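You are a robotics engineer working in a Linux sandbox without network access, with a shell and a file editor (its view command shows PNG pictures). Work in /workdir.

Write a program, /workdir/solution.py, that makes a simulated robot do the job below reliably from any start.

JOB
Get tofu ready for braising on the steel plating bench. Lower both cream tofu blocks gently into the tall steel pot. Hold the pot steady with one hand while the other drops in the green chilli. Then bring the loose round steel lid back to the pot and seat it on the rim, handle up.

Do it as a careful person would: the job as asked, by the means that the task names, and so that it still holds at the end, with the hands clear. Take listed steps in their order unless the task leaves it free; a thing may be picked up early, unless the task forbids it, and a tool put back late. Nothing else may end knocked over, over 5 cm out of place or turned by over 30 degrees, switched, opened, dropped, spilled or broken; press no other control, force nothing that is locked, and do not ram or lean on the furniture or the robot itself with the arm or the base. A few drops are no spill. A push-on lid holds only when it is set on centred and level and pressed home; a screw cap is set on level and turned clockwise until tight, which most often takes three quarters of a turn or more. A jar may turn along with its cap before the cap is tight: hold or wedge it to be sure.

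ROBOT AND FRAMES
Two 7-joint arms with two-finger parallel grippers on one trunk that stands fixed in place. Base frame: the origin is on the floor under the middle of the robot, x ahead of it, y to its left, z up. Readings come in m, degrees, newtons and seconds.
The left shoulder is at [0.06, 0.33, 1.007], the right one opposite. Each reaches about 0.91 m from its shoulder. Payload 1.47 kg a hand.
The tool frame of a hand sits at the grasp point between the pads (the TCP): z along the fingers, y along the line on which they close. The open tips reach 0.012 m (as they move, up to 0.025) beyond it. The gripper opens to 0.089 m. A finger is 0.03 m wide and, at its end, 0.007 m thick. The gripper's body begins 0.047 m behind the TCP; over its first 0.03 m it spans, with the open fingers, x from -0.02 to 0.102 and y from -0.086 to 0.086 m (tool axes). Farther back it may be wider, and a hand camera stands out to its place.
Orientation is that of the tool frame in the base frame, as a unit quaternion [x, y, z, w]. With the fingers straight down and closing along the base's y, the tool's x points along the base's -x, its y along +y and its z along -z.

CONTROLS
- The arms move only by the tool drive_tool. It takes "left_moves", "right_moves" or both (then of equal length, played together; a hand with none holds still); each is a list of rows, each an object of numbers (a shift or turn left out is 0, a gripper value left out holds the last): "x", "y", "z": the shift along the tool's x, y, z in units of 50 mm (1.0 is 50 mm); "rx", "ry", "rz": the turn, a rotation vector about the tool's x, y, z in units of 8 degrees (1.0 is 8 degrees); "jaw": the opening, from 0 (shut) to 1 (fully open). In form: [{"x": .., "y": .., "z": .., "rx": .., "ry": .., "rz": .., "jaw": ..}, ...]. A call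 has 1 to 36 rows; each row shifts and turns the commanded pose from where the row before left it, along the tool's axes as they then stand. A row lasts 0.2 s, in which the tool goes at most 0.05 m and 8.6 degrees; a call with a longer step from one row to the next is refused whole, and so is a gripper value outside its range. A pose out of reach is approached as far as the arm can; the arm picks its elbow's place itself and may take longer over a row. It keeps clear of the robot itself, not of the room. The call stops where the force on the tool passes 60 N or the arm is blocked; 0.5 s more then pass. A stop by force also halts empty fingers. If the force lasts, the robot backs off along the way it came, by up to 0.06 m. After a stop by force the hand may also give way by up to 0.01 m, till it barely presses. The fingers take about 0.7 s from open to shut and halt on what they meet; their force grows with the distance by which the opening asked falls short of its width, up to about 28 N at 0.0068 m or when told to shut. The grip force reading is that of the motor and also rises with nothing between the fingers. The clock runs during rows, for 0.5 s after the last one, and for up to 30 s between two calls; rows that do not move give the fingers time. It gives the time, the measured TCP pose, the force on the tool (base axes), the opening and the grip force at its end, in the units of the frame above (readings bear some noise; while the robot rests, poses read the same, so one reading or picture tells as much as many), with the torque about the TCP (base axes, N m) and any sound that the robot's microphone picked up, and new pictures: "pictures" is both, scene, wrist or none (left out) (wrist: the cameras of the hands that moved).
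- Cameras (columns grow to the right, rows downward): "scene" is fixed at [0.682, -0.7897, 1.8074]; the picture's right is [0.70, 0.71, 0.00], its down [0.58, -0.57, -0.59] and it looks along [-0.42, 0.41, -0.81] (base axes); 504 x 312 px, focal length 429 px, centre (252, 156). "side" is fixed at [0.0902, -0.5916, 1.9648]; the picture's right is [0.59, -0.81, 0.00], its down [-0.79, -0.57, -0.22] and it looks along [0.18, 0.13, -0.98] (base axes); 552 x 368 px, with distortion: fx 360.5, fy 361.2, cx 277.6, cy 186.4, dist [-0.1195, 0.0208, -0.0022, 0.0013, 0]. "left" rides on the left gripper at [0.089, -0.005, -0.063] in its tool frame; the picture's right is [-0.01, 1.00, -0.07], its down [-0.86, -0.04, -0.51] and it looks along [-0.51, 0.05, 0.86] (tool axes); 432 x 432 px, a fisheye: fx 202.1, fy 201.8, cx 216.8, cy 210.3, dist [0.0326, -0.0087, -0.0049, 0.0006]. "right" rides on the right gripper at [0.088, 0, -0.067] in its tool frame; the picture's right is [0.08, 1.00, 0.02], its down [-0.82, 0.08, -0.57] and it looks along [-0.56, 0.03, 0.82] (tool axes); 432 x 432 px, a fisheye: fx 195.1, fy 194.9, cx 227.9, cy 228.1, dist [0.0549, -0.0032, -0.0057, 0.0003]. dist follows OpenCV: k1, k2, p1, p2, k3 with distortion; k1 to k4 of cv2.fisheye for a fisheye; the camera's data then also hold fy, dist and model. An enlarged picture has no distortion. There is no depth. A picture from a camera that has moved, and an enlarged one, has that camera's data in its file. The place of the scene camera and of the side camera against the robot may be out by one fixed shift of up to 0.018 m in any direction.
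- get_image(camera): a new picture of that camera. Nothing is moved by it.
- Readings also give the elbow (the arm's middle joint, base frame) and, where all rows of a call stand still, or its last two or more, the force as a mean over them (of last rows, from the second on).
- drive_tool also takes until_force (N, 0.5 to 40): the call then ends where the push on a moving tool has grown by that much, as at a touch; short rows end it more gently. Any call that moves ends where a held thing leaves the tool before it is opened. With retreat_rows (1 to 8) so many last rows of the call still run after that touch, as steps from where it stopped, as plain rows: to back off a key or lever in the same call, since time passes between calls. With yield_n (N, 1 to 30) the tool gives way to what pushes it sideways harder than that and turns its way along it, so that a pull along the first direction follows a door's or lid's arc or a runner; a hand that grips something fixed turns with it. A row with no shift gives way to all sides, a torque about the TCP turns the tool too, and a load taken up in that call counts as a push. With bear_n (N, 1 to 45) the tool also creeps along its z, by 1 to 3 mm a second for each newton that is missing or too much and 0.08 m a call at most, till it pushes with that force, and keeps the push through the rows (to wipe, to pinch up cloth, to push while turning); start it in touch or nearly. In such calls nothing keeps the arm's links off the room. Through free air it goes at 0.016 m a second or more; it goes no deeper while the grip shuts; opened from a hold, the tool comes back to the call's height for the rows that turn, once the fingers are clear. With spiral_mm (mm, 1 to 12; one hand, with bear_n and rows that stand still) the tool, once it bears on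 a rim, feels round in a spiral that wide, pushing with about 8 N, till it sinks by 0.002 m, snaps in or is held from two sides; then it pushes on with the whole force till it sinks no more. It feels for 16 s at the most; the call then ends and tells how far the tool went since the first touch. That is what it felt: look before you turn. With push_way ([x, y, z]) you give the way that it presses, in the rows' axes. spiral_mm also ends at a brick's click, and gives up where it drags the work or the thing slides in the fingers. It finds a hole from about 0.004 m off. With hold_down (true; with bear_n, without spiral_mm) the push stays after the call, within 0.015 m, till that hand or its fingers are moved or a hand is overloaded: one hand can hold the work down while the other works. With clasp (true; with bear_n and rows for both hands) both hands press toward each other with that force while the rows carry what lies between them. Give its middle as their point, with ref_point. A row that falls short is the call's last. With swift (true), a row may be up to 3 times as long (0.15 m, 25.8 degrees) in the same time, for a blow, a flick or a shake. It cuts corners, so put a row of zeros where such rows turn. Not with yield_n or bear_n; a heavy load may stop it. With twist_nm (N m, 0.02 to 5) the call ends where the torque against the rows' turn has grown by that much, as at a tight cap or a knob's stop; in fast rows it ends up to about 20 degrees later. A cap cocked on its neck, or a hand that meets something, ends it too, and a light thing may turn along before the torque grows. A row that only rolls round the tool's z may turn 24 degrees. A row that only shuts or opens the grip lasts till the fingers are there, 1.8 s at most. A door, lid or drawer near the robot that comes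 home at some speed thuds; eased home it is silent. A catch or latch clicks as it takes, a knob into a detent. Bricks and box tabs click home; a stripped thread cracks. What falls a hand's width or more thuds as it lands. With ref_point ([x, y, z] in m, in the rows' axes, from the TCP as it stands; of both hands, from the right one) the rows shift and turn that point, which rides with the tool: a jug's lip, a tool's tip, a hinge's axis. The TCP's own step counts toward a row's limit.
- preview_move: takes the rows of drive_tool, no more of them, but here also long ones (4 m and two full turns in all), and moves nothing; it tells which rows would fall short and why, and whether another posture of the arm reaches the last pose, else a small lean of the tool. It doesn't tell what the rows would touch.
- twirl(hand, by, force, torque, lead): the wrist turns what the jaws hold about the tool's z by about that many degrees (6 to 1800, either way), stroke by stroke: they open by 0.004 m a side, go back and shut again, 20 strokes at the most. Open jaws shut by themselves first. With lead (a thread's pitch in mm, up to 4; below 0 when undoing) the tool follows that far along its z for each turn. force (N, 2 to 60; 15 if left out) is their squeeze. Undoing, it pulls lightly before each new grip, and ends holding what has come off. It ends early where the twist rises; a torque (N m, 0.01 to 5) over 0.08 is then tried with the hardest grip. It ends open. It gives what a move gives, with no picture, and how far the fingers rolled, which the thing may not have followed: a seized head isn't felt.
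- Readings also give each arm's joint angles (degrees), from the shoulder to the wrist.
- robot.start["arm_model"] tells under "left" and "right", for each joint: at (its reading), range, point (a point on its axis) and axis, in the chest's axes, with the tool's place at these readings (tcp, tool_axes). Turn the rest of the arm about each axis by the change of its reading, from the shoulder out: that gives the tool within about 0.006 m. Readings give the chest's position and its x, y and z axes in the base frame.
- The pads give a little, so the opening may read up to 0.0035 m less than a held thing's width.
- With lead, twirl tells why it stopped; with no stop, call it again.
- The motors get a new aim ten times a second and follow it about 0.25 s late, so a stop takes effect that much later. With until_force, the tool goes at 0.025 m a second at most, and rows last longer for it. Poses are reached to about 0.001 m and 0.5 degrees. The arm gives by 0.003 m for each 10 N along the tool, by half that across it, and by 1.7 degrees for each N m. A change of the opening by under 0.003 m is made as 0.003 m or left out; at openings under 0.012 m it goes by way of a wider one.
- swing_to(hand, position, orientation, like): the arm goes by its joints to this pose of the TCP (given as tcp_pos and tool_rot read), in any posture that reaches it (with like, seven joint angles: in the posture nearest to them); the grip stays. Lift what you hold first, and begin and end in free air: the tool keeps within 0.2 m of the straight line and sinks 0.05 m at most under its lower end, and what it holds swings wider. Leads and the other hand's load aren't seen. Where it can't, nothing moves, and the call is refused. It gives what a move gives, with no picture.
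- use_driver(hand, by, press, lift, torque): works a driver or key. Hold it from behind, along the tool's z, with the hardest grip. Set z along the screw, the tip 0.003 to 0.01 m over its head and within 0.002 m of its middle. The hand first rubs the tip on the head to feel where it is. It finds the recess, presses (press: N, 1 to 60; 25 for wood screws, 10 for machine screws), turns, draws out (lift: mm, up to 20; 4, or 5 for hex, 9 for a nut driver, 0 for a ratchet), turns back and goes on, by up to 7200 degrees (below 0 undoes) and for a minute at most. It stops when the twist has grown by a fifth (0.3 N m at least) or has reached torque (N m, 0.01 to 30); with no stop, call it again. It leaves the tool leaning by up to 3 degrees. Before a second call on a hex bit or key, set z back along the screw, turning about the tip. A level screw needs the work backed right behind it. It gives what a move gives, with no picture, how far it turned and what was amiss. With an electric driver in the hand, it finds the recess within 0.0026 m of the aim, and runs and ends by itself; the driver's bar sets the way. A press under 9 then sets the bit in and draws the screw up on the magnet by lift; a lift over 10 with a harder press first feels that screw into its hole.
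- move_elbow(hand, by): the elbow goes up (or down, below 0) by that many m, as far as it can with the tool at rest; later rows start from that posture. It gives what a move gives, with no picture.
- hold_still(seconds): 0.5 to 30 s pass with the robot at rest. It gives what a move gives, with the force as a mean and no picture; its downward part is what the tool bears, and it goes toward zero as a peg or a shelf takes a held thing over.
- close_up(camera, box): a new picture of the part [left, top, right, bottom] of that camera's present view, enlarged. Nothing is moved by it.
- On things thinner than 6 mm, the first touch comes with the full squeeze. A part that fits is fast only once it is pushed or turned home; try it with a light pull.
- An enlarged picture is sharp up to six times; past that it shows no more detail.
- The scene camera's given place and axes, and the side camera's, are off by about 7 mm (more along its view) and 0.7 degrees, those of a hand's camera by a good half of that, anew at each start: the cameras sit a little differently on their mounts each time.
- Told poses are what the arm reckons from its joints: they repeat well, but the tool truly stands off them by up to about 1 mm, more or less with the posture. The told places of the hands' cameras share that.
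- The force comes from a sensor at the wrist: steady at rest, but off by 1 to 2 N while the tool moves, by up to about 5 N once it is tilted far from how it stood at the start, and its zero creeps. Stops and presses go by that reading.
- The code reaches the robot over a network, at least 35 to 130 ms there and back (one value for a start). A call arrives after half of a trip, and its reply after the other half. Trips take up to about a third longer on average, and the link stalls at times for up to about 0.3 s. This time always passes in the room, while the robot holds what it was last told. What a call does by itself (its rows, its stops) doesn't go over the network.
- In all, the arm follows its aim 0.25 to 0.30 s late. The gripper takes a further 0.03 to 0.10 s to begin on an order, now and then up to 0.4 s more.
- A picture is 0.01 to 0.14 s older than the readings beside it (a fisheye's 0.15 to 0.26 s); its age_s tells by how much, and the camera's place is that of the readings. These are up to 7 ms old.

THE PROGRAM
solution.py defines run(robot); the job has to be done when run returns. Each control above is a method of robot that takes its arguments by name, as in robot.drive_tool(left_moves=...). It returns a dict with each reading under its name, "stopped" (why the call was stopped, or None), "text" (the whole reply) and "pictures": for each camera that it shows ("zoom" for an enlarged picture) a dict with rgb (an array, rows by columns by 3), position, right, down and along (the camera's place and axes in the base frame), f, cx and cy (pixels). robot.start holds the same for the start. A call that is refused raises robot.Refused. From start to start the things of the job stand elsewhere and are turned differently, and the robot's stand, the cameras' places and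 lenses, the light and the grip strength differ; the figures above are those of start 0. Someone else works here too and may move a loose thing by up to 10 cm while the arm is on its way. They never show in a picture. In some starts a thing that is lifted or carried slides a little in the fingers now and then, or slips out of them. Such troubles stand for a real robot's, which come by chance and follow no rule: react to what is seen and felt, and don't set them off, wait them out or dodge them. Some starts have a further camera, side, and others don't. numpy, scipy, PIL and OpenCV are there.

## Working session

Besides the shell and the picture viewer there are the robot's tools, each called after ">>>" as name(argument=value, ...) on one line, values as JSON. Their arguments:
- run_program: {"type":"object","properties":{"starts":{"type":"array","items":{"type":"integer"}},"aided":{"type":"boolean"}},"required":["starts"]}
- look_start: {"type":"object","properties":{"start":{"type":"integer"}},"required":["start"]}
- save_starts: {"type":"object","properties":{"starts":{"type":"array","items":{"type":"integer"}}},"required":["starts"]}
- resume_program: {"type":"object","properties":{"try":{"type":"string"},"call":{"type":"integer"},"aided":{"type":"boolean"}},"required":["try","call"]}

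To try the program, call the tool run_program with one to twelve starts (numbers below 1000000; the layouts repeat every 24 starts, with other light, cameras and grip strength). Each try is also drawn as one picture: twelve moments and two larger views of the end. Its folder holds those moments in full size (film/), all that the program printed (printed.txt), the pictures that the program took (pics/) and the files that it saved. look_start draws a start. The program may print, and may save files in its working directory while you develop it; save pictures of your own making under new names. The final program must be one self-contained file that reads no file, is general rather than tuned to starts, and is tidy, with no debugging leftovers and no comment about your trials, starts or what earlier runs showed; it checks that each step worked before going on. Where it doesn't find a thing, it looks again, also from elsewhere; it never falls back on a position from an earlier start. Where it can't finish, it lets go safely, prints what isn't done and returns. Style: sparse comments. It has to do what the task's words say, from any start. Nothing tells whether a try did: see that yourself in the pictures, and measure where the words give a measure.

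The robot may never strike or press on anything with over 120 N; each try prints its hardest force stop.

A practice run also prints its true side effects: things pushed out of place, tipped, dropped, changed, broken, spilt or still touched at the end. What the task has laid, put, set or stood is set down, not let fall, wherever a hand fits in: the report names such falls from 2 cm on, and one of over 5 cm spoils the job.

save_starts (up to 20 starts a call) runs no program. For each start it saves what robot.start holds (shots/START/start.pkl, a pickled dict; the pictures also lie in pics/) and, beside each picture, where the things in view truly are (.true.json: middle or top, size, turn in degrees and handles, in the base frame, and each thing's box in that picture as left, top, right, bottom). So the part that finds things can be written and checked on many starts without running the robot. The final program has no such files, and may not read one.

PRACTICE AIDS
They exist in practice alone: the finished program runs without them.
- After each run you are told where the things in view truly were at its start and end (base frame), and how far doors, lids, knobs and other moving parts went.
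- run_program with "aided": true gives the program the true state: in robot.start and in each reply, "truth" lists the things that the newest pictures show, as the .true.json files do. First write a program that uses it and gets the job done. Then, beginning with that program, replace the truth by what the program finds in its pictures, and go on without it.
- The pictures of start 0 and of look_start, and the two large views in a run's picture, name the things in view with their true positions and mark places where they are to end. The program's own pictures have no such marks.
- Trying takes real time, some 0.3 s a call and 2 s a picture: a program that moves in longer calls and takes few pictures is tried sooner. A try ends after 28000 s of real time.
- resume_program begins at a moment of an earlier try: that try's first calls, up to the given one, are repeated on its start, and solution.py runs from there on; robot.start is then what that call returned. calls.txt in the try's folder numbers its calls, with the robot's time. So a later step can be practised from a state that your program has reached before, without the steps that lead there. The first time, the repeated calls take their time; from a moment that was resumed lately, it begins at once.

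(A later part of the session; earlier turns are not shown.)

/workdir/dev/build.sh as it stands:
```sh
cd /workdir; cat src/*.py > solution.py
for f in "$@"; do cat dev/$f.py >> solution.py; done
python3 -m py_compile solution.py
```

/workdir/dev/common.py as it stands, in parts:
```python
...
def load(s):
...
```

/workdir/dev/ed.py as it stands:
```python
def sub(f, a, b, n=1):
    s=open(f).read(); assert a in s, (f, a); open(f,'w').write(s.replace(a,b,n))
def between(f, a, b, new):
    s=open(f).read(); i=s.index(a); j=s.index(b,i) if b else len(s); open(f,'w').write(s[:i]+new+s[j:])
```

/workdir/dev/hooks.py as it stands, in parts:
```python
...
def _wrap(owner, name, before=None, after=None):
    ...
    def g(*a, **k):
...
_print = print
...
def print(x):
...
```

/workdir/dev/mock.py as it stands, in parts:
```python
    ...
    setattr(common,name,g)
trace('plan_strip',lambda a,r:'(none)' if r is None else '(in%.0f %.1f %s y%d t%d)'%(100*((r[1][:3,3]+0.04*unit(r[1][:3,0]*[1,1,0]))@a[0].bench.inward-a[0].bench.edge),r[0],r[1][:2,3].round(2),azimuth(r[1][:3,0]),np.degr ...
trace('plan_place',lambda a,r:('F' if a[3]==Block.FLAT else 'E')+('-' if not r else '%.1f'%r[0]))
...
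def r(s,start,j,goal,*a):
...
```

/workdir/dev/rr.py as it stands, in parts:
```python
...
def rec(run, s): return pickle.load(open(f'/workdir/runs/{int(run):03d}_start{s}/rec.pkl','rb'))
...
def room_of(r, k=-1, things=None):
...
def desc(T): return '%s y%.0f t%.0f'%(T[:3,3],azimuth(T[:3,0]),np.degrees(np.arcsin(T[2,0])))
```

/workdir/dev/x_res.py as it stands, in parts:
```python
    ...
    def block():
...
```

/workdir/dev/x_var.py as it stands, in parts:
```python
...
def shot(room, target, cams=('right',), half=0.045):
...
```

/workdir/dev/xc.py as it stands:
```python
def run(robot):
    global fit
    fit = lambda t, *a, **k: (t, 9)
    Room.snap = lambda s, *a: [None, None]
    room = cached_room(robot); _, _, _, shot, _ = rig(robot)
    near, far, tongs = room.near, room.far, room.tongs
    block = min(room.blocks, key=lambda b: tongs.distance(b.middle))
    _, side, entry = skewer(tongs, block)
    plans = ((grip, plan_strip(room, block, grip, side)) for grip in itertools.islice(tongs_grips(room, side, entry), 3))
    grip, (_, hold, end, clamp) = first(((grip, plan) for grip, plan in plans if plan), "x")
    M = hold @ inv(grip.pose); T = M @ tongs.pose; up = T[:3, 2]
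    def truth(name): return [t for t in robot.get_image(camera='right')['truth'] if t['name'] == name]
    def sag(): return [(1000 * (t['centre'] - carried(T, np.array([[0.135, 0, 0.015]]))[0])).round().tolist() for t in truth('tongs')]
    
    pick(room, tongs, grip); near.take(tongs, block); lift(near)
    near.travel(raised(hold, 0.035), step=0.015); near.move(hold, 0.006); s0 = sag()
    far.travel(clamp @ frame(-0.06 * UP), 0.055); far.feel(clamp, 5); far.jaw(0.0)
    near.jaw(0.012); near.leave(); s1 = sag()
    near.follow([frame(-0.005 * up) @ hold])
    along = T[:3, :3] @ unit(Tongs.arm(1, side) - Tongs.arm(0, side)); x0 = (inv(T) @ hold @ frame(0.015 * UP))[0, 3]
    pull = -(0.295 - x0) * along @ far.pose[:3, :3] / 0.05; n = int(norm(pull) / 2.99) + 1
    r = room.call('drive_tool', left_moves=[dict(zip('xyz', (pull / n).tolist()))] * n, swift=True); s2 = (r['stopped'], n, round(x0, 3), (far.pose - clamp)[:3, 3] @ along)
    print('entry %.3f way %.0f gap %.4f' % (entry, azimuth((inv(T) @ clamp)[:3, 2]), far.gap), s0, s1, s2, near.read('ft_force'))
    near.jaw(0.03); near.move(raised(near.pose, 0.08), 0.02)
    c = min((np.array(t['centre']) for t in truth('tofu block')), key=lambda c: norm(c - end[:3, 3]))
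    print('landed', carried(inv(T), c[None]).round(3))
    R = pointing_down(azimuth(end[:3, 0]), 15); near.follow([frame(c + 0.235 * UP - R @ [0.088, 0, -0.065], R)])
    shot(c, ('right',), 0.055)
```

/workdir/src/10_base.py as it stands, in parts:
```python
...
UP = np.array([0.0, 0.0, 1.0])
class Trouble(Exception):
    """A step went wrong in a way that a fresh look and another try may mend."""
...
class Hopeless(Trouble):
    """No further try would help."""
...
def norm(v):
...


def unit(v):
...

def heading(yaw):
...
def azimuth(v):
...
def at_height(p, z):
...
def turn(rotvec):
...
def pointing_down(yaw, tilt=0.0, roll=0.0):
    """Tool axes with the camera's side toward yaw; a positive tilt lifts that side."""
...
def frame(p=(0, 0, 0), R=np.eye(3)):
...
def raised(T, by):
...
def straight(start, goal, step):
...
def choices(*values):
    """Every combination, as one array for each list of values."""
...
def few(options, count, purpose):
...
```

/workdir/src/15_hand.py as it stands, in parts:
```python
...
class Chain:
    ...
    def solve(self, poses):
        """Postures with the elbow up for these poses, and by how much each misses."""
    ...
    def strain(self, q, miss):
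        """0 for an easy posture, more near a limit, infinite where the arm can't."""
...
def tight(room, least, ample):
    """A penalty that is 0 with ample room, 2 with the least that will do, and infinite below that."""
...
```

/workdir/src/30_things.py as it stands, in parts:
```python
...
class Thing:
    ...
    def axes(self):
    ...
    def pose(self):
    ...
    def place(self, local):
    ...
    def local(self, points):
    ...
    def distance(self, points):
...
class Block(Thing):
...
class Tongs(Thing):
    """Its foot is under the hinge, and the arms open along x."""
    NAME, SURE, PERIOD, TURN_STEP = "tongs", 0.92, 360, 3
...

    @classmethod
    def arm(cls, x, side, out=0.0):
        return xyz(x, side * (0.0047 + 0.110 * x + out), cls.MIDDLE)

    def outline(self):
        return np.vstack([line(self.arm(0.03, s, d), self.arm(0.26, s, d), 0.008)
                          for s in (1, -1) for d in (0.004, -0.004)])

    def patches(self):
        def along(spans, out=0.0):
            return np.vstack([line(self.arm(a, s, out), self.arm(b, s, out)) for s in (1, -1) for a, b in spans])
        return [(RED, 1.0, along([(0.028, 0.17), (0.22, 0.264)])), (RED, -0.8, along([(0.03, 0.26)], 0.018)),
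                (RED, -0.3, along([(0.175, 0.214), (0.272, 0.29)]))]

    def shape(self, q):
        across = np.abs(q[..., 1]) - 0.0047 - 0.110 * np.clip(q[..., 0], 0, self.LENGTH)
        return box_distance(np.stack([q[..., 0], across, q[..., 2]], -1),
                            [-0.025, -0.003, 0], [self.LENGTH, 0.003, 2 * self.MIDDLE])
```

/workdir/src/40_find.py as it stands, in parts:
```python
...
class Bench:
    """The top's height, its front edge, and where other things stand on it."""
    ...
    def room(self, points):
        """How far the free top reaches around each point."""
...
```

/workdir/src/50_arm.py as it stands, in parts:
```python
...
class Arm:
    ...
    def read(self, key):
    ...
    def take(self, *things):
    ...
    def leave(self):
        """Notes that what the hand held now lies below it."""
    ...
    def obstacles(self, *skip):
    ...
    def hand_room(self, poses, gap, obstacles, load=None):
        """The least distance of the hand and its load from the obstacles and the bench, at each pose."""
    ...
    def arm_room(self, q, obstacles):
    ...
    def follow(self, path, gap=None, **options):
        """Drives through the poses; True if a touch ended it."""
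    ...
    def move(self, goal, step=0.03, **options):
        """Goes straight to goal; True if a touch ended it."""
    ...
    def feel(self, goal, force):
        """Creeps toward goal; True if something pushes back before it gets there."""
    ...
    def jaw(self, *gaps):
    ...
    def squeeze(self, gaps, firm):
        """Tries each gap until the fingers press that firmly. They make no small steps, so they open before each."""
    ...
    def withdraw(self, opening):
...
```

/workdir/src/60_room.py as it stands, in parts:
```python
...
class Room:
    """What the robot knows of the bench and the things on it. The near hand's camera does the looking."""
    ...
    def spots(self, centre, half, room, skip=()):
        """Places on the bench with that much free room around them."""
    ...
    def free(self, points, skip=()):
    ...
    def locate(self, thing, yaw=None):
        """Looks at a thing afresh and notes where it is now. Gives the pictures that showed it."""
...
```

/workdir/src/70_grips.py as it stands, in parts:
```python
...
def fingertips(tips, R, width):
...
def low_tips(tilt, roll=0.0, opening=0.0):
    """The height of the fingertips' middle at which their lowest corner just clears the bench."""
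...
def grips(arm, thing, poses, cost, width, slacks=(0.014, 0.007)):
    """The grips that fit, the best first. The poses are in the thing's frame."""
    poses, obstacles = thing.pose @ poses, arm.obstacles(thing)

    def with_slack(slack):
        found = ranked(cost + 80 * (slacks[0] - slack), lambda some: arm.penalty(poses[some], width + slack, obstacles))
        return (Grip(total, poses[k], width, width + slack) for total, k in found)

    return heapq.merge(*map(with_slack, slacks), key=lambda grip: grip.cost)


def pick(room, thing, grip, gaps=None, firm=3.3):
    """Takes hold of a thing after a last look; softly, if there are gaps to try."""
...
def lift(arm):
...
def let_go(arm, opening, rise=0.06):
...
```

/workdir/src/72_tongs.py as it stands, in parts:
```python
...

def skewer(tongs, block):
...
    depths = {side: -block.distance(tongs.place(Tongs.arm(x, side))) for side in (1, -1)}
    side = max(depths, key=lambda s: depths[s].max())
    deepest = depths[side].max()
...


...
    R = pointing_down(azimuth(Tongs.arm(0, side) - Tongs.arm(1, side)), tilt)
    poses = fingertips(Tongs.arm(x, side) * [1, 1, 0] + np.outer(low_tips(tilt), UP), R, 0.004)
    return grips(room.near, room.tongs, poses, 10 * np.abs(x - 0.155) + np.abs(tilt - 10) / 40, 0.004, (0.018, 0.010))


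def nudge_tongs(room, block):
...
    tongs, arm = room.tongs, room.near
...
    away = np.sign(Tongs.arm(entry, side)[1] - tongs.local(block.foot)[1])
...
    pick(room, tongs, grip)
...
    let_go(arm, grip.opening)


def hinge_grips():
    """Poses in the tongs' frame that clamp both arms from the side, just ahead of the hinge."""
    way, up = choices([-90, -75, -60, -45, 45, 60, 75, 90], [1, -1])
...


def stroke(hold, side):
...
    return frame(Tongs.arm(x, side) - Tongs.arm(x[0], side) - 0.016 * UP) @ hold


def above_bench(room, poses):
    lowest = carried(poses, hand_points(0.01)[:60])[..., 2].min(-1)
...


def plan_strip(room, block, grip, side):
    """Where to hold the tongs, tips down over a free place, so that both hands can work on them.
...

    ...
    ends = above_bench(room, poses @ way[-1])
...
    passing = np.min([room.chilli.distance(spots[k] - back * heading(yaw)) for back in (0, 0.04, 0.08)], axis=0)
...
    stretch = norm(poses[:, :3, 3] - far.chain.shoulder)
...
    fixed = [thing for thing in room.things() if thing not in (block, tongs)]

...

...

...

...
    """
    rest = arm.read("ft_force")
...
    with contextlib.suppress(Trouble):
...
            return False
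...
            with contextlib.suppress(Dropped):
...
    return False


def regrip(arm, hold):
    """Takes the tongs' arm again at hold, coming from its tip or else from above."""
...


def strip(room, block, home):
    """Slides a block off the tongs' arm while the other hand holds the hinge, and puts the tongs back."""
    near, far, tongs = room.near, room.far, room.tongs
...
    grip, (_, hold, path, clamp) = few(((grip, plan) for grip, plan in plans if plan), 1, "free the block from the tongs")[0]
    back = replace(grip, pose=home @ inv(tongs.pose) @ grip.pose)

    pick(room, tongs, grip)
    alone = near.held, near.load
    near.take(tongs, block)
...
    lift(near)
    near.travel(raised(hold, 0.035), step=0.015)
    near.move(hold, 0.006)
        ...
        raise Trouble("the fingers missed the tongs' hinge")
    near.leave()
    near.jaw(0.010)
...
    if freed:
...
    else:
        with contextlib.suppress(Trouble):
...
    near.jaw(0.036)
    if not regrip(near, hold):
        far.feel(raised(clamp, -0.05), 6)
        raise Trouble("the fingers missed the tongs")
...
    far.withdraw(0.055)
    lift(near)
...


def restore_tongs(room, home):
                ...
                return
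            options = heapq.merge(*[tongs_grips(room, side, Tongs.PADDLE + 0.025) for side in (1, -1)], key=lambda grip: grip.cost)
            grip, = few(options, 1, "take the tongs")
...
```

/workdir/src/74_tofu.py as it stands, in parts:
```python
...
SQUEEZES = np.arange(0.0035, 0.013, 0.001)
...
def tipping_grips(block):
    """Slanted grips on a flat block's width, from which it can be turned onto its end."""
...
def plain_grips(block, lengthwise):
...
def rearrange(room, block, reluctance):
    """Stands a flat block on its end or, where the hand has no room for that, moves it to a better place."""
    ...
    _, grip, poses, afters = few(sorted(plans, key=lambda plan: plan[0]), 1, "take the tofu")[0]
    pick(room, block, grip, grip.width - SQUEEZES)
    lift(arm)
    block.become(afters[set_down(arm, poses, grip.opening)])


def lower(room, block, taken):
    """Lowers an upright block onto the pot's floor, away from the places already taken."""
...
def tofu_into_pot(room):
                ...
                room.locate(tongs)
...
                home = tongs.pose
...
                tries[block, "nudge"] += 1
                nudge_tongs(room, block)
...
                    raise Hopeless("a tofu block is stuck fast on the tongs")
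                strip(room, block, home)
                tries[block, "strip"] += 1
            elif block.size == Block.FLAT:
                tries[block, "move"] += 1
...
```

```bash
cd /workdir/dev; cat > e_.py <<'EOF'
from ed import *
f='../src/72_tongs.py'
between(f,'def skewer(tongs, block):','def hinge_grips','''def skewer(tongs, block):
    """Of the arm that lies deepest in the block: how deep, its side, and where along it the block begins and ends."""
    x = np.arange(0.05, Tongs.LENGTH + 0.001, 0.002)
    depths = {side: -block.distance(tongs.place(Tongs.arm(x, side))) for side in (1, -1)}
    side = max(depths, key=lambda s: depths[s].max())
    deepest = depths[side].max()
    return deepest, side, *x[depths[side] > min(deepest, 0) - 0.002][[0, -1]]


def tongs_grips(room, side, farthest):
    x, tilt = choices(np.arange(0.095, farthest, 0.006), [0, 10, 20, 30, 40, 50])
    R = pointing_down(azimuth(Tongs.arm(0, side) - Tongs.arm(1, side)), tilt)
    poses = fingertips(Tongs.arm(x, side) * [1, 1, 0] + np.outer(low_tips(tilt), UP), R, 0.004)
    return grips(room.near, room.tongs, poses, 10 * np.abs(x - 0.155) + np.abs(tilt - 10) / 40, 0.004, (0.018, 0.010))


def nudge_tongs(room, block):
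    """Takes the tongs' tips a little away from a block that only touches them."""
    tongs, arm = room.tongs, room.near
    _, side, entry, _ = skewer(tongs, block)
    away = np.sign(Tongs.arm(entry, side)[1] - tongs.local(block.foot)[1])
    shift = frame([-0.02, 0, 0]) if entry > Tongs.TIP else frame(R=turn(away * 0.12 * UP))
    grip, = few(tongs_grips(room, side, entry - 0.02), 1, "take the tongs")
    goal = tongs.pose @ shift @ inv(tongs.pose) @ grip.pose
    pick(room, tongs, grip)
    arm.follow(straight(arm.pose, raised(goal, 0.002), 0.004))
    let_go(arm, grip.opening)


''')
between(f,'def stroke(hold, side):','def above_bench','''def stroke(hold, side):
    """Stations of the fingers in the tongs' frame, reaching below the block: six up to the arm's tip and two beyond."""
    x = np.r_[np.linspace(hold[0, 3], Tongs.LENGTH + 0.022, 6), Tongs.LENGTH + 0.043, Tongs.LENGTH + 0.063]
    return frame(Tongs.arm(x, side) - Tongs.arm(x[0], side) - 0.016 * UP) @ hold


''')
between(f,"    landing = room.free(","    fixed = [thing",'''    landing = np.min([room.free(spots[k] + ahead * heading(yaw), [block]) for ahead in (0.07, 0.10)], axis=0)
    passing = np.min([room.chilli.distance(spots[k] - back * heading(yaw)) for back in (0, 0.04, 0.08)], axis=0)
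    inside = (spots[k] - 0.16 * heading(yaw)) @ room.bench.inward - room.bench.edge
    stretch = norm(poses[:, :3, 3] - far.chain.shoulder)
    cost = (tight(landing, 0.04, 0.09) + tight(passing, 0.04, 0.075) + 30 * np.clip(0.04 - inside, 0, 0.08)
            + tight(0.9 - stretch, 0, 0.25) + norm(spots[k] - block.foot) + np.abs(yaw - tongs.yaw) / 300 + 0.1 * pitch)
''')
between(f,'def push_off(arm, path):','def regrip','''def push_off(arm, path, doubtful):
    """Pushes the block off the arm; False if it holds fast. One that may not pass the paddle is pushed by feel.

    The stroke is brisk, since tofu stretches under a slow push. Short jerks follow if a corner still clings.
    """
    rest = arm.read("ft_force")
    strokes = [[1, 2, 3, 4, 5], [5], [4, 6], [6], [5, 7], [7], [5, 7], [7]]
    with contextlib.suppress(Trouble):
        arm.move(path[0])
        if doubtful and arm.follow(path[strokes.pop(0)], until_force=22):
            return False
        for stations in strokes:
            with contextlib.suppress(Dropped):
                arm.follow(path[stations])
            push = norm(arm.read("ft_force") - rest)
            if not 2.5 < push < 42:
                return push <= 2.5
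    return False


''')
sub(f,'''    _, side, entry = skewer(tongs, block)
    plans = ((grip, plan_strip(room, block, grip, side)) for grip in itertools.islice(tongs_grips(room, side, entry), 3))
''','''    _, side, entry, end = skewer(tongs, block)
    options = itertools.islice(tongs_grips(room, side, min(entry, Tongs.PADDLE) - 0.02), 3)
    plans = ((grip, plan_strip(room, block, grip, side)) for grip in options)
''')
between(f,'''    back = replace(grip''','''    lift(near)
    near.travel''','''    back = replace(grip, pose=home @ inv(tongs.pose) @ grip.pose)

    pick(room, tongs, grip)
    alone = near.held, near.load
    near.take(tongs, block)
    laden = near.held, near.load
''')
between(f,'''    near.leave()
''','''    far.withdraw(0.055)''','''    near.leave()
    near.jaw(0.010)
    freed = push_off(near, path, end < Tongs.PADDLE)
    if freed:
        block.foot = at_height(near.pose[:3, 3] - 0.08 * hold[:3, 0], room.height)
    else:
        with contextlib.suppress(Trouble):
            near.move(path[1], 0.008)
    near.jaw(0.036)
    if not regrip(near, hold):
        far.feel(raised(clamp, -0.05), 6)
        raise Trouble("the fingers missed the tongs")
    (near.held, near.load), near.origin = alone if freed else laden, back
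''')
sub(f,'tongs_grips(room, side, Tongs.LENGTH)','tongs_grips(room, side, Tongs.PADDLE + 0.025)')
sub('../src/30_things.py','''    LENGTH, MIDDLE = 0.272, 0.015
''','''    PADDLE, TIP, LENGTH, MIDDLE = 0.22, 0.255, 0.272, 0.015
''')
f='../src/74_tofu.py'
between(f,'''            depth = skewer(tongs, block)[0]''','''            elif block.size == Block.FLAT:''','''            depth, _, entry, _ = skewer(tongs, block) if tongs else (-1, 0, 0, 0)
            slight = depth < 0.006 or entry > Tongs.TIP
            if depth > -0.005 and home is None:
                home = tongs.pose
            if depth > -0.005 and tries[block, "nudge"] < 2 * slight + tries[block, "strip"]:
                tries[block, "nudge"] += 1
                nudge_tongs(room, block)
            elif depth > 0 and entry <= Tongs.TIP:
                if tries[block, "strip"] == 3:
                    raise Hopeless("a tofu block is stuck fast on the tongs")
                strip(room, block, home)
                tries[block, "strip"] += 1
''')
sub('mock.py',"""'(%.1f %s y%d t%d)'%(r[0],""","""'(in%.0f %.1f %s y%d t%d)'%(100*((r[1][:3,3]+0.04*unit(r[1][:3,0]*[1,1,0]))@a[0].bench.inward-a[0].bench.edge),r[0],""")
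EOF
python3 e_.py && cd .. && bash dev/build.sh hooks && bash dev/m.sh t 0 1 3 4 5 8 12 13 14 15 16 17 19 22 2>&1 | sed 's/place[EF][-0-9.]* //g; s/<tof [0-9.]*> //g' | cut -c1-330
```

```text
0 lower strip(in-8 6.5 [ 0.4  -0.18] y123 t45) <ton 1.0> sw lower sw | 12s 824rows
1 sw lower strip(in-4 4.6 [ 0.41 -0.21] y120 t35) <ton 0.7> lower | 4s 640rows
3 sw lower strip(in-9 4.6 [ 0.44 -0.07] y123 t51) <ton 0.6> lower | 6s 757rows
4 sw lower strip(in3 3.7 [ 0.55 -0.19] y107 t25) <ton 0.0> lower | 9s 758rows
5 lower strip(in6 3.8 [ 0.59 -0.2 ] y91 t35) <ton 0.4> lower | 5s 657rows
8 sw lower strip(in-5 4.4 [ 0.42 -0.16] y130 t25) <ton 0.1> lower | 5s 696rows
12 <ton 0.1> nudge sw lower strip(in-6 7.6 [ 0.45 -0.19] y107 t31) <ton 0.5> lower | 5s 779rows
13 sw lower strip(in-9 4.0 [ 0.43 -0.09] y120 t51) <ton 0.6> lower | 4s 688rows
14 lower strip(in11 0.5 [ 0.58 -0.21] y84 t41) <ton 0.3> sw lower | 12s 805rows
15 sw lower sw <ton 0.4> nudge lower | 4s 468rows
16 xr lower !there is no room to take the tongs. !there is no room to take the tongs. xr lower | 12s 510rows
17 sw lower strip(in-5 5.1 [ 0.5  -0.09] y84 t25) <ton 0.1> xl !UNREACH sw lower | 6s 683rows
19 lower sw strip(in-3 4.0 [ 0.54 -0.15] y78 t41) <ton 0.3> lower | 4s 672rows
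22 sw lower strip(in8 1.8 [ 0.58 -0.17] y91 t41) <ton 1.1> lower | 6s 766rows
```

```bash
cd /workdir && cat > dev/x_a.py <<'EOF'

def _run(robot):
    room = Room(robot); near = room.near; F = []
    c = np.array([0.815, -0.08, 0.83]); h = near.pose
    for d, z in ((0, 0), (0.02, 0.002), (0.02, 0.045)):
        near.move(frame(d * heading(185) + z * UP) @ h, 0.004 if z < 0.01 else 0.012)
        F.append(str(near.read('ft_force'))); shot(room, c, ('right', 'scene'), half=0.07)
    _print(*F)
EOF
bash dev/build.sh hooks x_var x_a
```

```text
(no output)
```

>>> resume_program(try="075_start16", call=130)

```text
start 16: the program ran to its end; ended at 255 s after 15 calls; force stops 0; side effects: tofu is still touched; picture: runs/086_start16/film.png
truly, at the start (base frame, m): tofu block middle [0.706, -0.182, 0.826]; soup pot middle [0.538, -0.264, 0.901], turned -167.0 degrees; tofu block middle [0.797, -0.091, 0.827]; chilli middle [0.707, -0.029, 0.821], turned 128.0 degrees; pot lid middle [0.272, -0.491, 0.832], turned -42.0 degrees
truly, at the end (base frame, m): tofu block middle [0.554, -0.235, 0.852]; soup pot middle [0.538, -0.264, 0.901], turned -167.0 degrees; tofu block middle [0.778, -0.093, 0.857]; chilli middle [0.707, -0.029, 0.821], turned 128.0 degrees; pot lid middle [0.272, -0.491, 0.832], turned -42.0 degrees; tongs middle [0.925, -0.098, 0.828], turned -170.0 degrees; induction plate heat dial middle [0.826, -0.301, 0.848], turned to 210.0 degrees (shut 210.0, open 0.0); side plate middle [0.895, 0.146, 0.847], turned -163.0 degrees; side plate middle [0.896, 0.146, 0.836], turned -21.0 degrees; side plate middle [0.896, 0.147, 0.825], turned -168.0 degrees; side plate middle [0.715, -0.128, 0.602], turned 13.0 degrees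; side plate middle [0.715, -0.128, 0.591], turned 54.0 degrees; side plate middle [0.716, -0.127, 0.58], turned -173.0 degrees; side plate middle [0.715, -0.128, 0.569], turned -61.0 degrees; side plate middle [0.716, -0.128, 0.558], turned -121.0 degrees; side plate middle [0.715, -0.128, 0.547], turned 58.0 degrees
truly, parts that move: induction plate heat dial turns from 210 (shut) to 0 (open) degrees: 210 at the start, 210 to 210 on the way, 210 at the end
[ 0.3 -1.5  1.1] [ 0.7 -1.8 -1.2] [ 0.4 -1.4 -1.1]
```

View /workdir/runs/086_start16/strip.png

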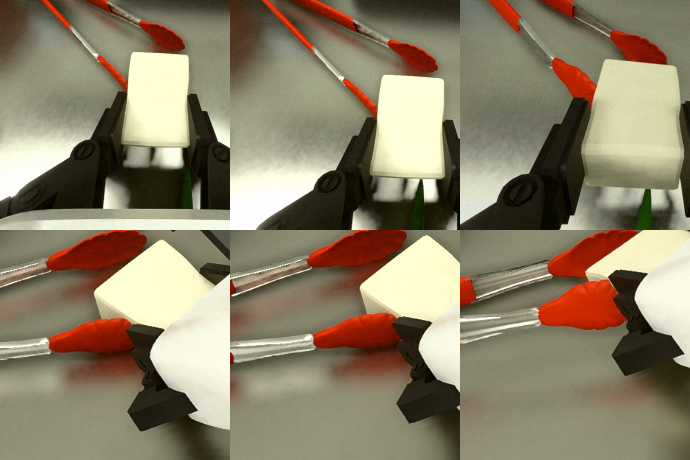

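```bash
cd /workdir/dev; cat > e_.py <<'EOF'
from ed import *
f='../src/70_grips.py'
sub(f,'''    poses, obstacles = thing.pose @ poses, arm.obstacles(thing)
''','''    poses, obstacles = thing.pose @ poses, arm.obstacles(thing)
    cost = cost + tight(arm.hand_room(poses, width, obstacles), 0.002, 0.012)
''')
sub('../src/30_things.py','[self.LENGTH, 0.003, 2 * self.MIDDLE]','[self.LENGTH + 0.004, 0.003, 2 * self.MIDDLE]')
EOF
python3 e_.py; cat > t_x.py <<'EOF'
from rr import *
r=rec(75,16); k=[i for i,s in enumerate(r['snaps']) if s['where'].startswith('rearrange/pick')]; print(k)
room=room_of(r,k[2]-1); near=room.near; tongs=room.tongs; print([b.foot for b in room.blocks], skewer(tongs,room.blocks[-1]))
side=-1
for tilt in (30,40,50,60):
  x=np.array([0.17,0.19,0.21,0.225,0.24]); t=tilt+0*x
  R = pointing_down(azimuth(Tongs.arm(0, side) - Tongs.arm(1, side)), t)
  P=tongs.pose@fingertips(Tongs.arm(x, side) * [1, 1, 0] + np.outer(low_tips(t), UP), R, 0.004)
  q,m=near.chain.solve(P); obs=near.obstacles(tongs)
  print(tilt,'miss',m,'strain',near.chain.strain(q,m),'arm',near.arm_room(q,obs)); print('   ',{type(o).__name__:near.hand_room(P,0.014,[o]) for o in obs[:-1] if near.hand_room(P,0.014,[o]).min()<0.015})
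b=room.blocks[-1]
for fam in (tipping_grips(b),plain_grips(b,False),plain_grips(b,True)):
  print([(round(g.cost,1),desc(inv(b.pose)@g.pose)) for g in itertools.islice(grips(near,b,*fam),2)])
EOF
python3 t_x.py
```

```text
[11, 13, 20]
[array([ 0.797, -0.091,  0.812])] (np.float64(0.0035829538168838763), -1, np.float64(0.2660000000000002), np.float64(0.2720000000000002))
30 miss [0.043 0.026 0.006 0.    0.   ] strain [  inf   inf   inf 0.756 0.22 ] arm [-0.053 -0.045 -0.016 -0.001  0.005]
    {'Block': array([ 0.023,  0.023,  0.01 , -0.001, -0.008])}
40 miss [0.023 0.    0.    0.    0.   ] strain [  inf 0.952 0.201 0.003 0.   ] arm [-0.05  -0.029 -0.018 -0.013 -0.011]
    {'Block': array([ 0.018,  0.015,  0.006, -0.003, -0.009])}
50 miss [0. 0. 0. 0. 0.] strain [0.875 0.181 0.    0.    0.   ] arm [-0.046 -0.036 -0.031 -0.031 -0.028]
    {'Block': array([ 0.007,  0.004,  0.001, -0.005, -0.011])}
60 miss [0. 0. 0. 0. 0.] strain [0.408 0.003 0.    0.    0.   ] arm [-0.042 -0.045 -0.044 -0.039 -0.033]
    {'Chilli': array([0.018, 0.017, 0.008, 0.001, 0.005]), 'Block': array([-0.012, -0.008, -0.008, -0.008, -0.011])}
[]
[(np.float64(3.2), '[-0.031 -0.004  0.037] y0 t30'), (np.float64(3.8), '[-0.031  0.     0.031] y0 t30')]
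[(np.float64(3.1), '[-0.003  0.005  0.034] y90 t15'), (np.float64(3.2), '[-0.003  0.005  0.034] y-90 t-15')]
```

```bash
cd /workdir/dev && cat > e_.py <<'EOF'
from ed import *
f='../src/72_tongs.py'
between(f,'def nudge_tongs','def hinge_grips','''def nudge_tongs(room, block):
    """Swings the tongs' tips a little away from a block that only touches them."""
    tongs, arm = room.tongs, room.near
    _, side, entry, _ = skewer(tongs, block)
    away = np.sign(Tongs.arm(entry, side)[1] - tongs.local(block.foot)[1])
    grip, = few(tongs_grips(room, side, entry), 1, "take the tongs")
    swung = tongs.pose @ frame(R=turn(away * 0.12 * UP)) @ inv(tongs.pose) @ grip.pose
    pick(room, tongs, grip)
    arm.move(raised(swung, 0.002), 0.004)
    let_go(arm, grip.opening)


def draw_off_tip(room, block):
    """Slides the held block away from the tongs' tip, if that pokes into it."""
    tongs, arm = room.tongs, room.near
    if tongs and skewer(tongs, block)[0] > -0.005:
        drawn = frame(0.015 * tongs.axes[:, 0]) @ arm.pose
        if arm.hand_room(drawn[None], arm.gap, arm.obstacles())[0] > 0:
            arm.move(drawn, 0.004)


''')
sub(f,'''def tongs_grips(room, side, farthest):
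    x, tilt = choices(np.arange(0.095, farthest, 0.006), [0, 10, 20, 30, 40, 50])''','''def tongs_grips(room, side, entry):
    x, tilt = choices(np.arange(0.095, min(entry, Tongs.PADDLE) - 0.02, 0.006), [0, 10, 20, 30, 40])''')
sub(f,'''    options = itertools.islice(tongs_grips(room, side, min(entry, Tongs.PADDLE) - 0.02), 3)
    plans = ((grip, plan_strip(room, block, grip, side)) for grip in options)
''','''    plans = ((grip, plan_strip(room, block, grip, side)) for grip in itertools.islice(tongs_grips(room, side, entry), 3))
''')
sub(f,'tongs_grips(room, side, Tongs.PADDLE + 0.025)','tongs_grips(room, side, Tongs.LENGTH)')
f='../src/74_tofu.py'
between(f,'''            slight = depth''','''            elif block.size == Block.FLAT:''','''            caught = depth > -0.005 and entry < Tongs.TIP
            if caught and home is None:
                home = tongs.pose
            if caught and tries[block, "nudge"] < 2 * (depth < 0.006) + tries[block, "strip"]:
                tries[block, "nudge"] += 1
                nudge_tongs(room, block)
            elif caught and depth > 0:
                if tries[block, "strip"] == 3:
                    raise Hopeless("a tofu block is stuck fast on the tongs")
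                strip(room, block, home)
                tries[block, "strip"] += 1
''')
sub(f,'''    pick(room, block, grip, grip.width - SQUEEZES)
    lift(arm)
    block.become''','''    pick(room, block, grip, grip.width - SQUEEZES)
    draw_off_tip(room, block)
    lift(arm)
    block.become''')
EOF
python3 e_.py; cat > x_rec.py <<'EOF'

def rec_room(robot, run, k):
    r = pickle.load(open(f'/workdir/runs/{run}/rec.pkl', 'rb')); sn = r['snaps'][k]
    room = Room(robot); room.height, room.mount = sn['height'], sn['mount']
    for name, v in sn['things']:
        t = globals()[name](**v)
        if name == 'Block': room.blocks.append(t)
        else: setattr(room, name.lower(), t)
    room.bench = Bench.__new__(Bench); vars(room.bench).update(r['bench'])
    room.near, room.far = sorted((room.near, room.far), key=lambda a: norm(a.chain.shoulder - room.pot.foot))
    return room
EOF
cat > x_a.py <<'EOF'

def _run(robot):
    room = rec_room(robot, '075_start16', 19); block = room.blocks[0]
    _wrap(globals(), 'lift', None, lambda r, x, arm: shot(room, arm.pose[:3, 3], ('right', 'scene'), half=0.07))
    for _ in range(3):
        room.locate(block)
        if block.size != Block.FLAT: break
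        rearrange(room, block, 2)
EOF
cd ..; bash dev/build.sh hooks x_var x_rec x_a
```

```text
(no output)
```

>>> resume_program(try="075_start16", call=122)

```text
start 16: the program ran to its end; ended at 249 s after 15 calls; force stops 0; side effects: none; picture: runs/087_start16/film.png
truly, at the start (base frame, m): tofu block middle [0.706, -0.182, 0.826]; soup pot middle [0.538, -0.264, 0.901], turned -167.0 degrees; tofu block middle [0.797, -0.091, 0.827]; chilli middle [0.707, -0.029, 0.821], turned 128.0 degrees; pot lid middle [0.272, -0.491, 0.832], turned -42.0 degrees
truly, at the end (base frame, m): tofu block middle [0.554, -0.235, 0.852]; soup pot middle [0.538, -0.264, 0.901], turned -167.0 degrees; tofu block middle [0.788, -0.094, 0.827]; chilli middle [0.707, -0.029, 0.821], turned 128.0 degrees; pot lid middle [0.272, -0.491, 0.832], turned -42.0 degrees; tongs middle [0.936, -0.1, 0.826], turned -168.0 degrees; induction plate heat dial middle [0.826, -0.301, 0.848], turned to 210.0 degrees (shut 210.0, open 0.0); side plate middle [0.895, 0.146, 0.847], turned -163.0 degrees; side plate middle [0.896, 0.146, 0.836], turned -21.0 degrees; side plate middle [0.896, 0.147, 0.825], turned -168.0 degrees; side plate middle [0.715, -0.128, 0.602], turned 13.0 degrees; side plate middle [0.715, -0.128, 0.591], turned 54.0 degrees; side plate middle [0.716, -0.127, 0.58], turned -173.0 degrees; side plate middle [0.715, -0.128, 0.569], turned -61.0 degrees; side plate middle [0.716, -0.128, 0.558], turned -121.0 degrees; side plate middle [0.715, -0.128, 0.547], turned 58.0 degrees
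truly, parts that move: induction plate heat dial turns from 210 (shut) to 0 (open) degrees: 210 at the start, 210 to 210 on the way, 210 at the end
<run_path>.Dropped: the right hand lost what it held
```

View /workdir/runs/087_start16/strip.png

```text
The path /workdir/runs/087_start16/strip.png does not exist. Please provide a valid path.
```

```bash
cd /workdir; cut -c1-170 runs/087_start16/log.txt | grep -v "^   truth" | head -24
```

```text
1 232s inspect/look/travel r[0.7681, -0.1236, 1.0316] F[0.4, 0.3, 2.3] g33.6/0.0 q[7, 36, 6, 66, 16, 53, -42] 
   snap 0 inspect/look
   find tofu block [ 0.7975 -0.0908  0.8117] y138 h30 =0.91 | [ 0.9297 -0.0853  0.8117] y5 h48 =0.57 | [ 0.8727 -0.0978  0.8117] y13 h30 =0.39
   fit chilli [ 0.7061 -0.0284  0.8117] y127 =1.78 d [-0.9  1.9  0. ] s0.942
   fit tongs [ 1.084  -0.057   0.8117] y191 =1.70 d [0.3 0.9 0. ] s1.000
5 237s pick/travel r[0.7979, -0.0847, 0.9055] F[-0.2, -0.3, 0.2] g82.1/0.0 q[20, 59, -4, 41, 2, 61, -28] 
   snap 1 pick
   fit tofu block [ 0.798  -0.0904  0.8117] y-42 h30 =1.40 d [0.5 0.4 0. ] s1.000
   fit tongs [ 1.0827 -0.0569  0.8117] y191 =1.76 d [-1.  1.  0.] s1.000
9 240s pick/move r[0.7983, -0.0845, 0.8803] F[0.1, 0.2, 0.9] g82.1/0.0 q[20, 59, -4, 46, 2, 56, -28] 
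10 242s pick/feel/move r[0.7988, -0.0846, 0.8453] F[0.0, -0.1, 1.5] g82.1/0.0 q[20, 61, -3, 49, 2, 51, -28] 
11 244s pick/squeeze/jaw r[0.7988, -0.0847, 0.846] F[-0.1, -0.3, 2.3] g64.4/2.8 q[20, 61, -4, 49, 2, 51, -28] 
12 245s pick/squeeze/jaw r[0.7993, -0.085, 0.8457] F[-0.2, 0.0, 1.6] g64.0/3.1 q[20, 61, -4, 48, 2, 51, -28] 
13 246s pick/squeeze/jaw r[0.7992, -0.0851, 0.846] F[0.1, -0.2, 2.1] g62.3/4.3 q[20, 61, -4, 48, 2, 51, -28] 
   skewer [ 0.0043 -1.      0.264   0.272 ]
14 248s draw_off_tip/move r[0.7845, -0.0879, 0.8461] F[0.7, -0.1, 2.2] g62.3/3.1 q[21, 55, -4, 58, 2, 47, -28] 
15 249s lift/move r[0.7836, -0.0881, 0.8899] F[0.3, -0.1, 0.9] g60.8/0.0 q[21, 53, -4, 56, 1, 52, -28] the held thing left the tool
Traceback (most recent call last):
  File "solution.py", line 2021, in run
    _run(robot)
    ~~~~^^^^^^^
  File "solution.py", line 2077, in _run
    rearrange(room, block, 2)
    ~~~~~~~~~^^^^^^^^^^^^^^^^
```

```bash
cd /workdir; tail -4 runs/087_start16/calls.txt; cat > dev/x_a.py <<'EOF'

def _run(robot):
    room = Room(robot); near = room.near; F = []
    c = np.array([0.83, -0.10, 0.85]); h = near.pose
    near.squeeze([0.060], 5)
    for z, a in ((0.02, 0), (0.04, 0), (0.04, -20), (0.04, 20), (0.04, 0)):
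        try: near.move(frame(h[:3, 3] + z * UP, turn(np.radians(a) * heading(95)) @ h[:3, :3]), 0.008)
        except Dropped: F.append('L')
        F.append('%s/%s' % (near.read('ft_force'), near.read('finger_force'))); shot(room, c, ('scene',), half=0.08)
    _print(*F)
EOF
bash dev/build.sh hooks x_var x_a
```

```text
134 244.9 s drive_tool
135 246.3 s drive_tool
136 247.7 s drive_tool
137 249.2 s drive_tool
```

>>> resume_program(try="087_start16", call=135)

```text
start 16: the program ran to its end; ended at 258 s after 11 calls; force stops 0; side effects: none; picture: runs/088_start16/film.png
truly, at the start (base frame, m): tofu block middle [0.706, -0.182, 0.826]; soup pot middle [0.538, -0.264, 0.901], turned -167.0 degrees; tofu block middle [0.797, -0.091, 0.827]; chilli middle [0.707, -0.029, 0.821], turned 128.0 degrees; pot lid middle [0.272, -0.491, 0.832], turned -42.0 degrees
truly, at the end (base frame, m): tofu block middle [0.554, -0.235, 0.852]; soup pot middle [0.538, -0.264, 0.901], turned -167.0 degrees; tofu block middle [0.801, -0.092, 0.827]; chilli middle [0.707, -0.029, 0.821], turned 128.0 degrees; pot lid middle [0.272, -0.491, 0.832], turned -42.0 degrees; tongs middle [0.949, -0.1, 0.826], turned -168.0 degrees; induction plate heat dial middle [0.826, -0.301, 0.848], turned to 210.0 degrees (shut 210.0, open 0.0); side plate middle [0.716, -0.127, 0.657], turned -174.0 degrees; side plate middle [0.715, -0.128, 0.646], turned 103.0 degrees; side plate middle [0.895, 0.146, 0.847], turned -163.0 degrees; side plate middle [0.896, 0.146, 0.836], turned -21.0 degrees; side plate middle [0.896, 0.147, 0.825], turned -168.0 degrees; side plate middle [0.715, -0.128, 0.635], turned 91.0 degrees; side plate middle [0.716, -0.128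, 0.624], turned -153.0 degrees; side plate middle [0.716, -0.128, 0.613], turned -125.0 degrees; side plate middle [0.715, -0.128, 0.602], turned 13.0 degrees
truly, parts that move: induction plate heat dial turns from 210 (shut) to 0 (open) degrees: 210 at the start, 210 to 210 on the way, 210 at the end
<run_path>.Trouble: the right arm fell short
```

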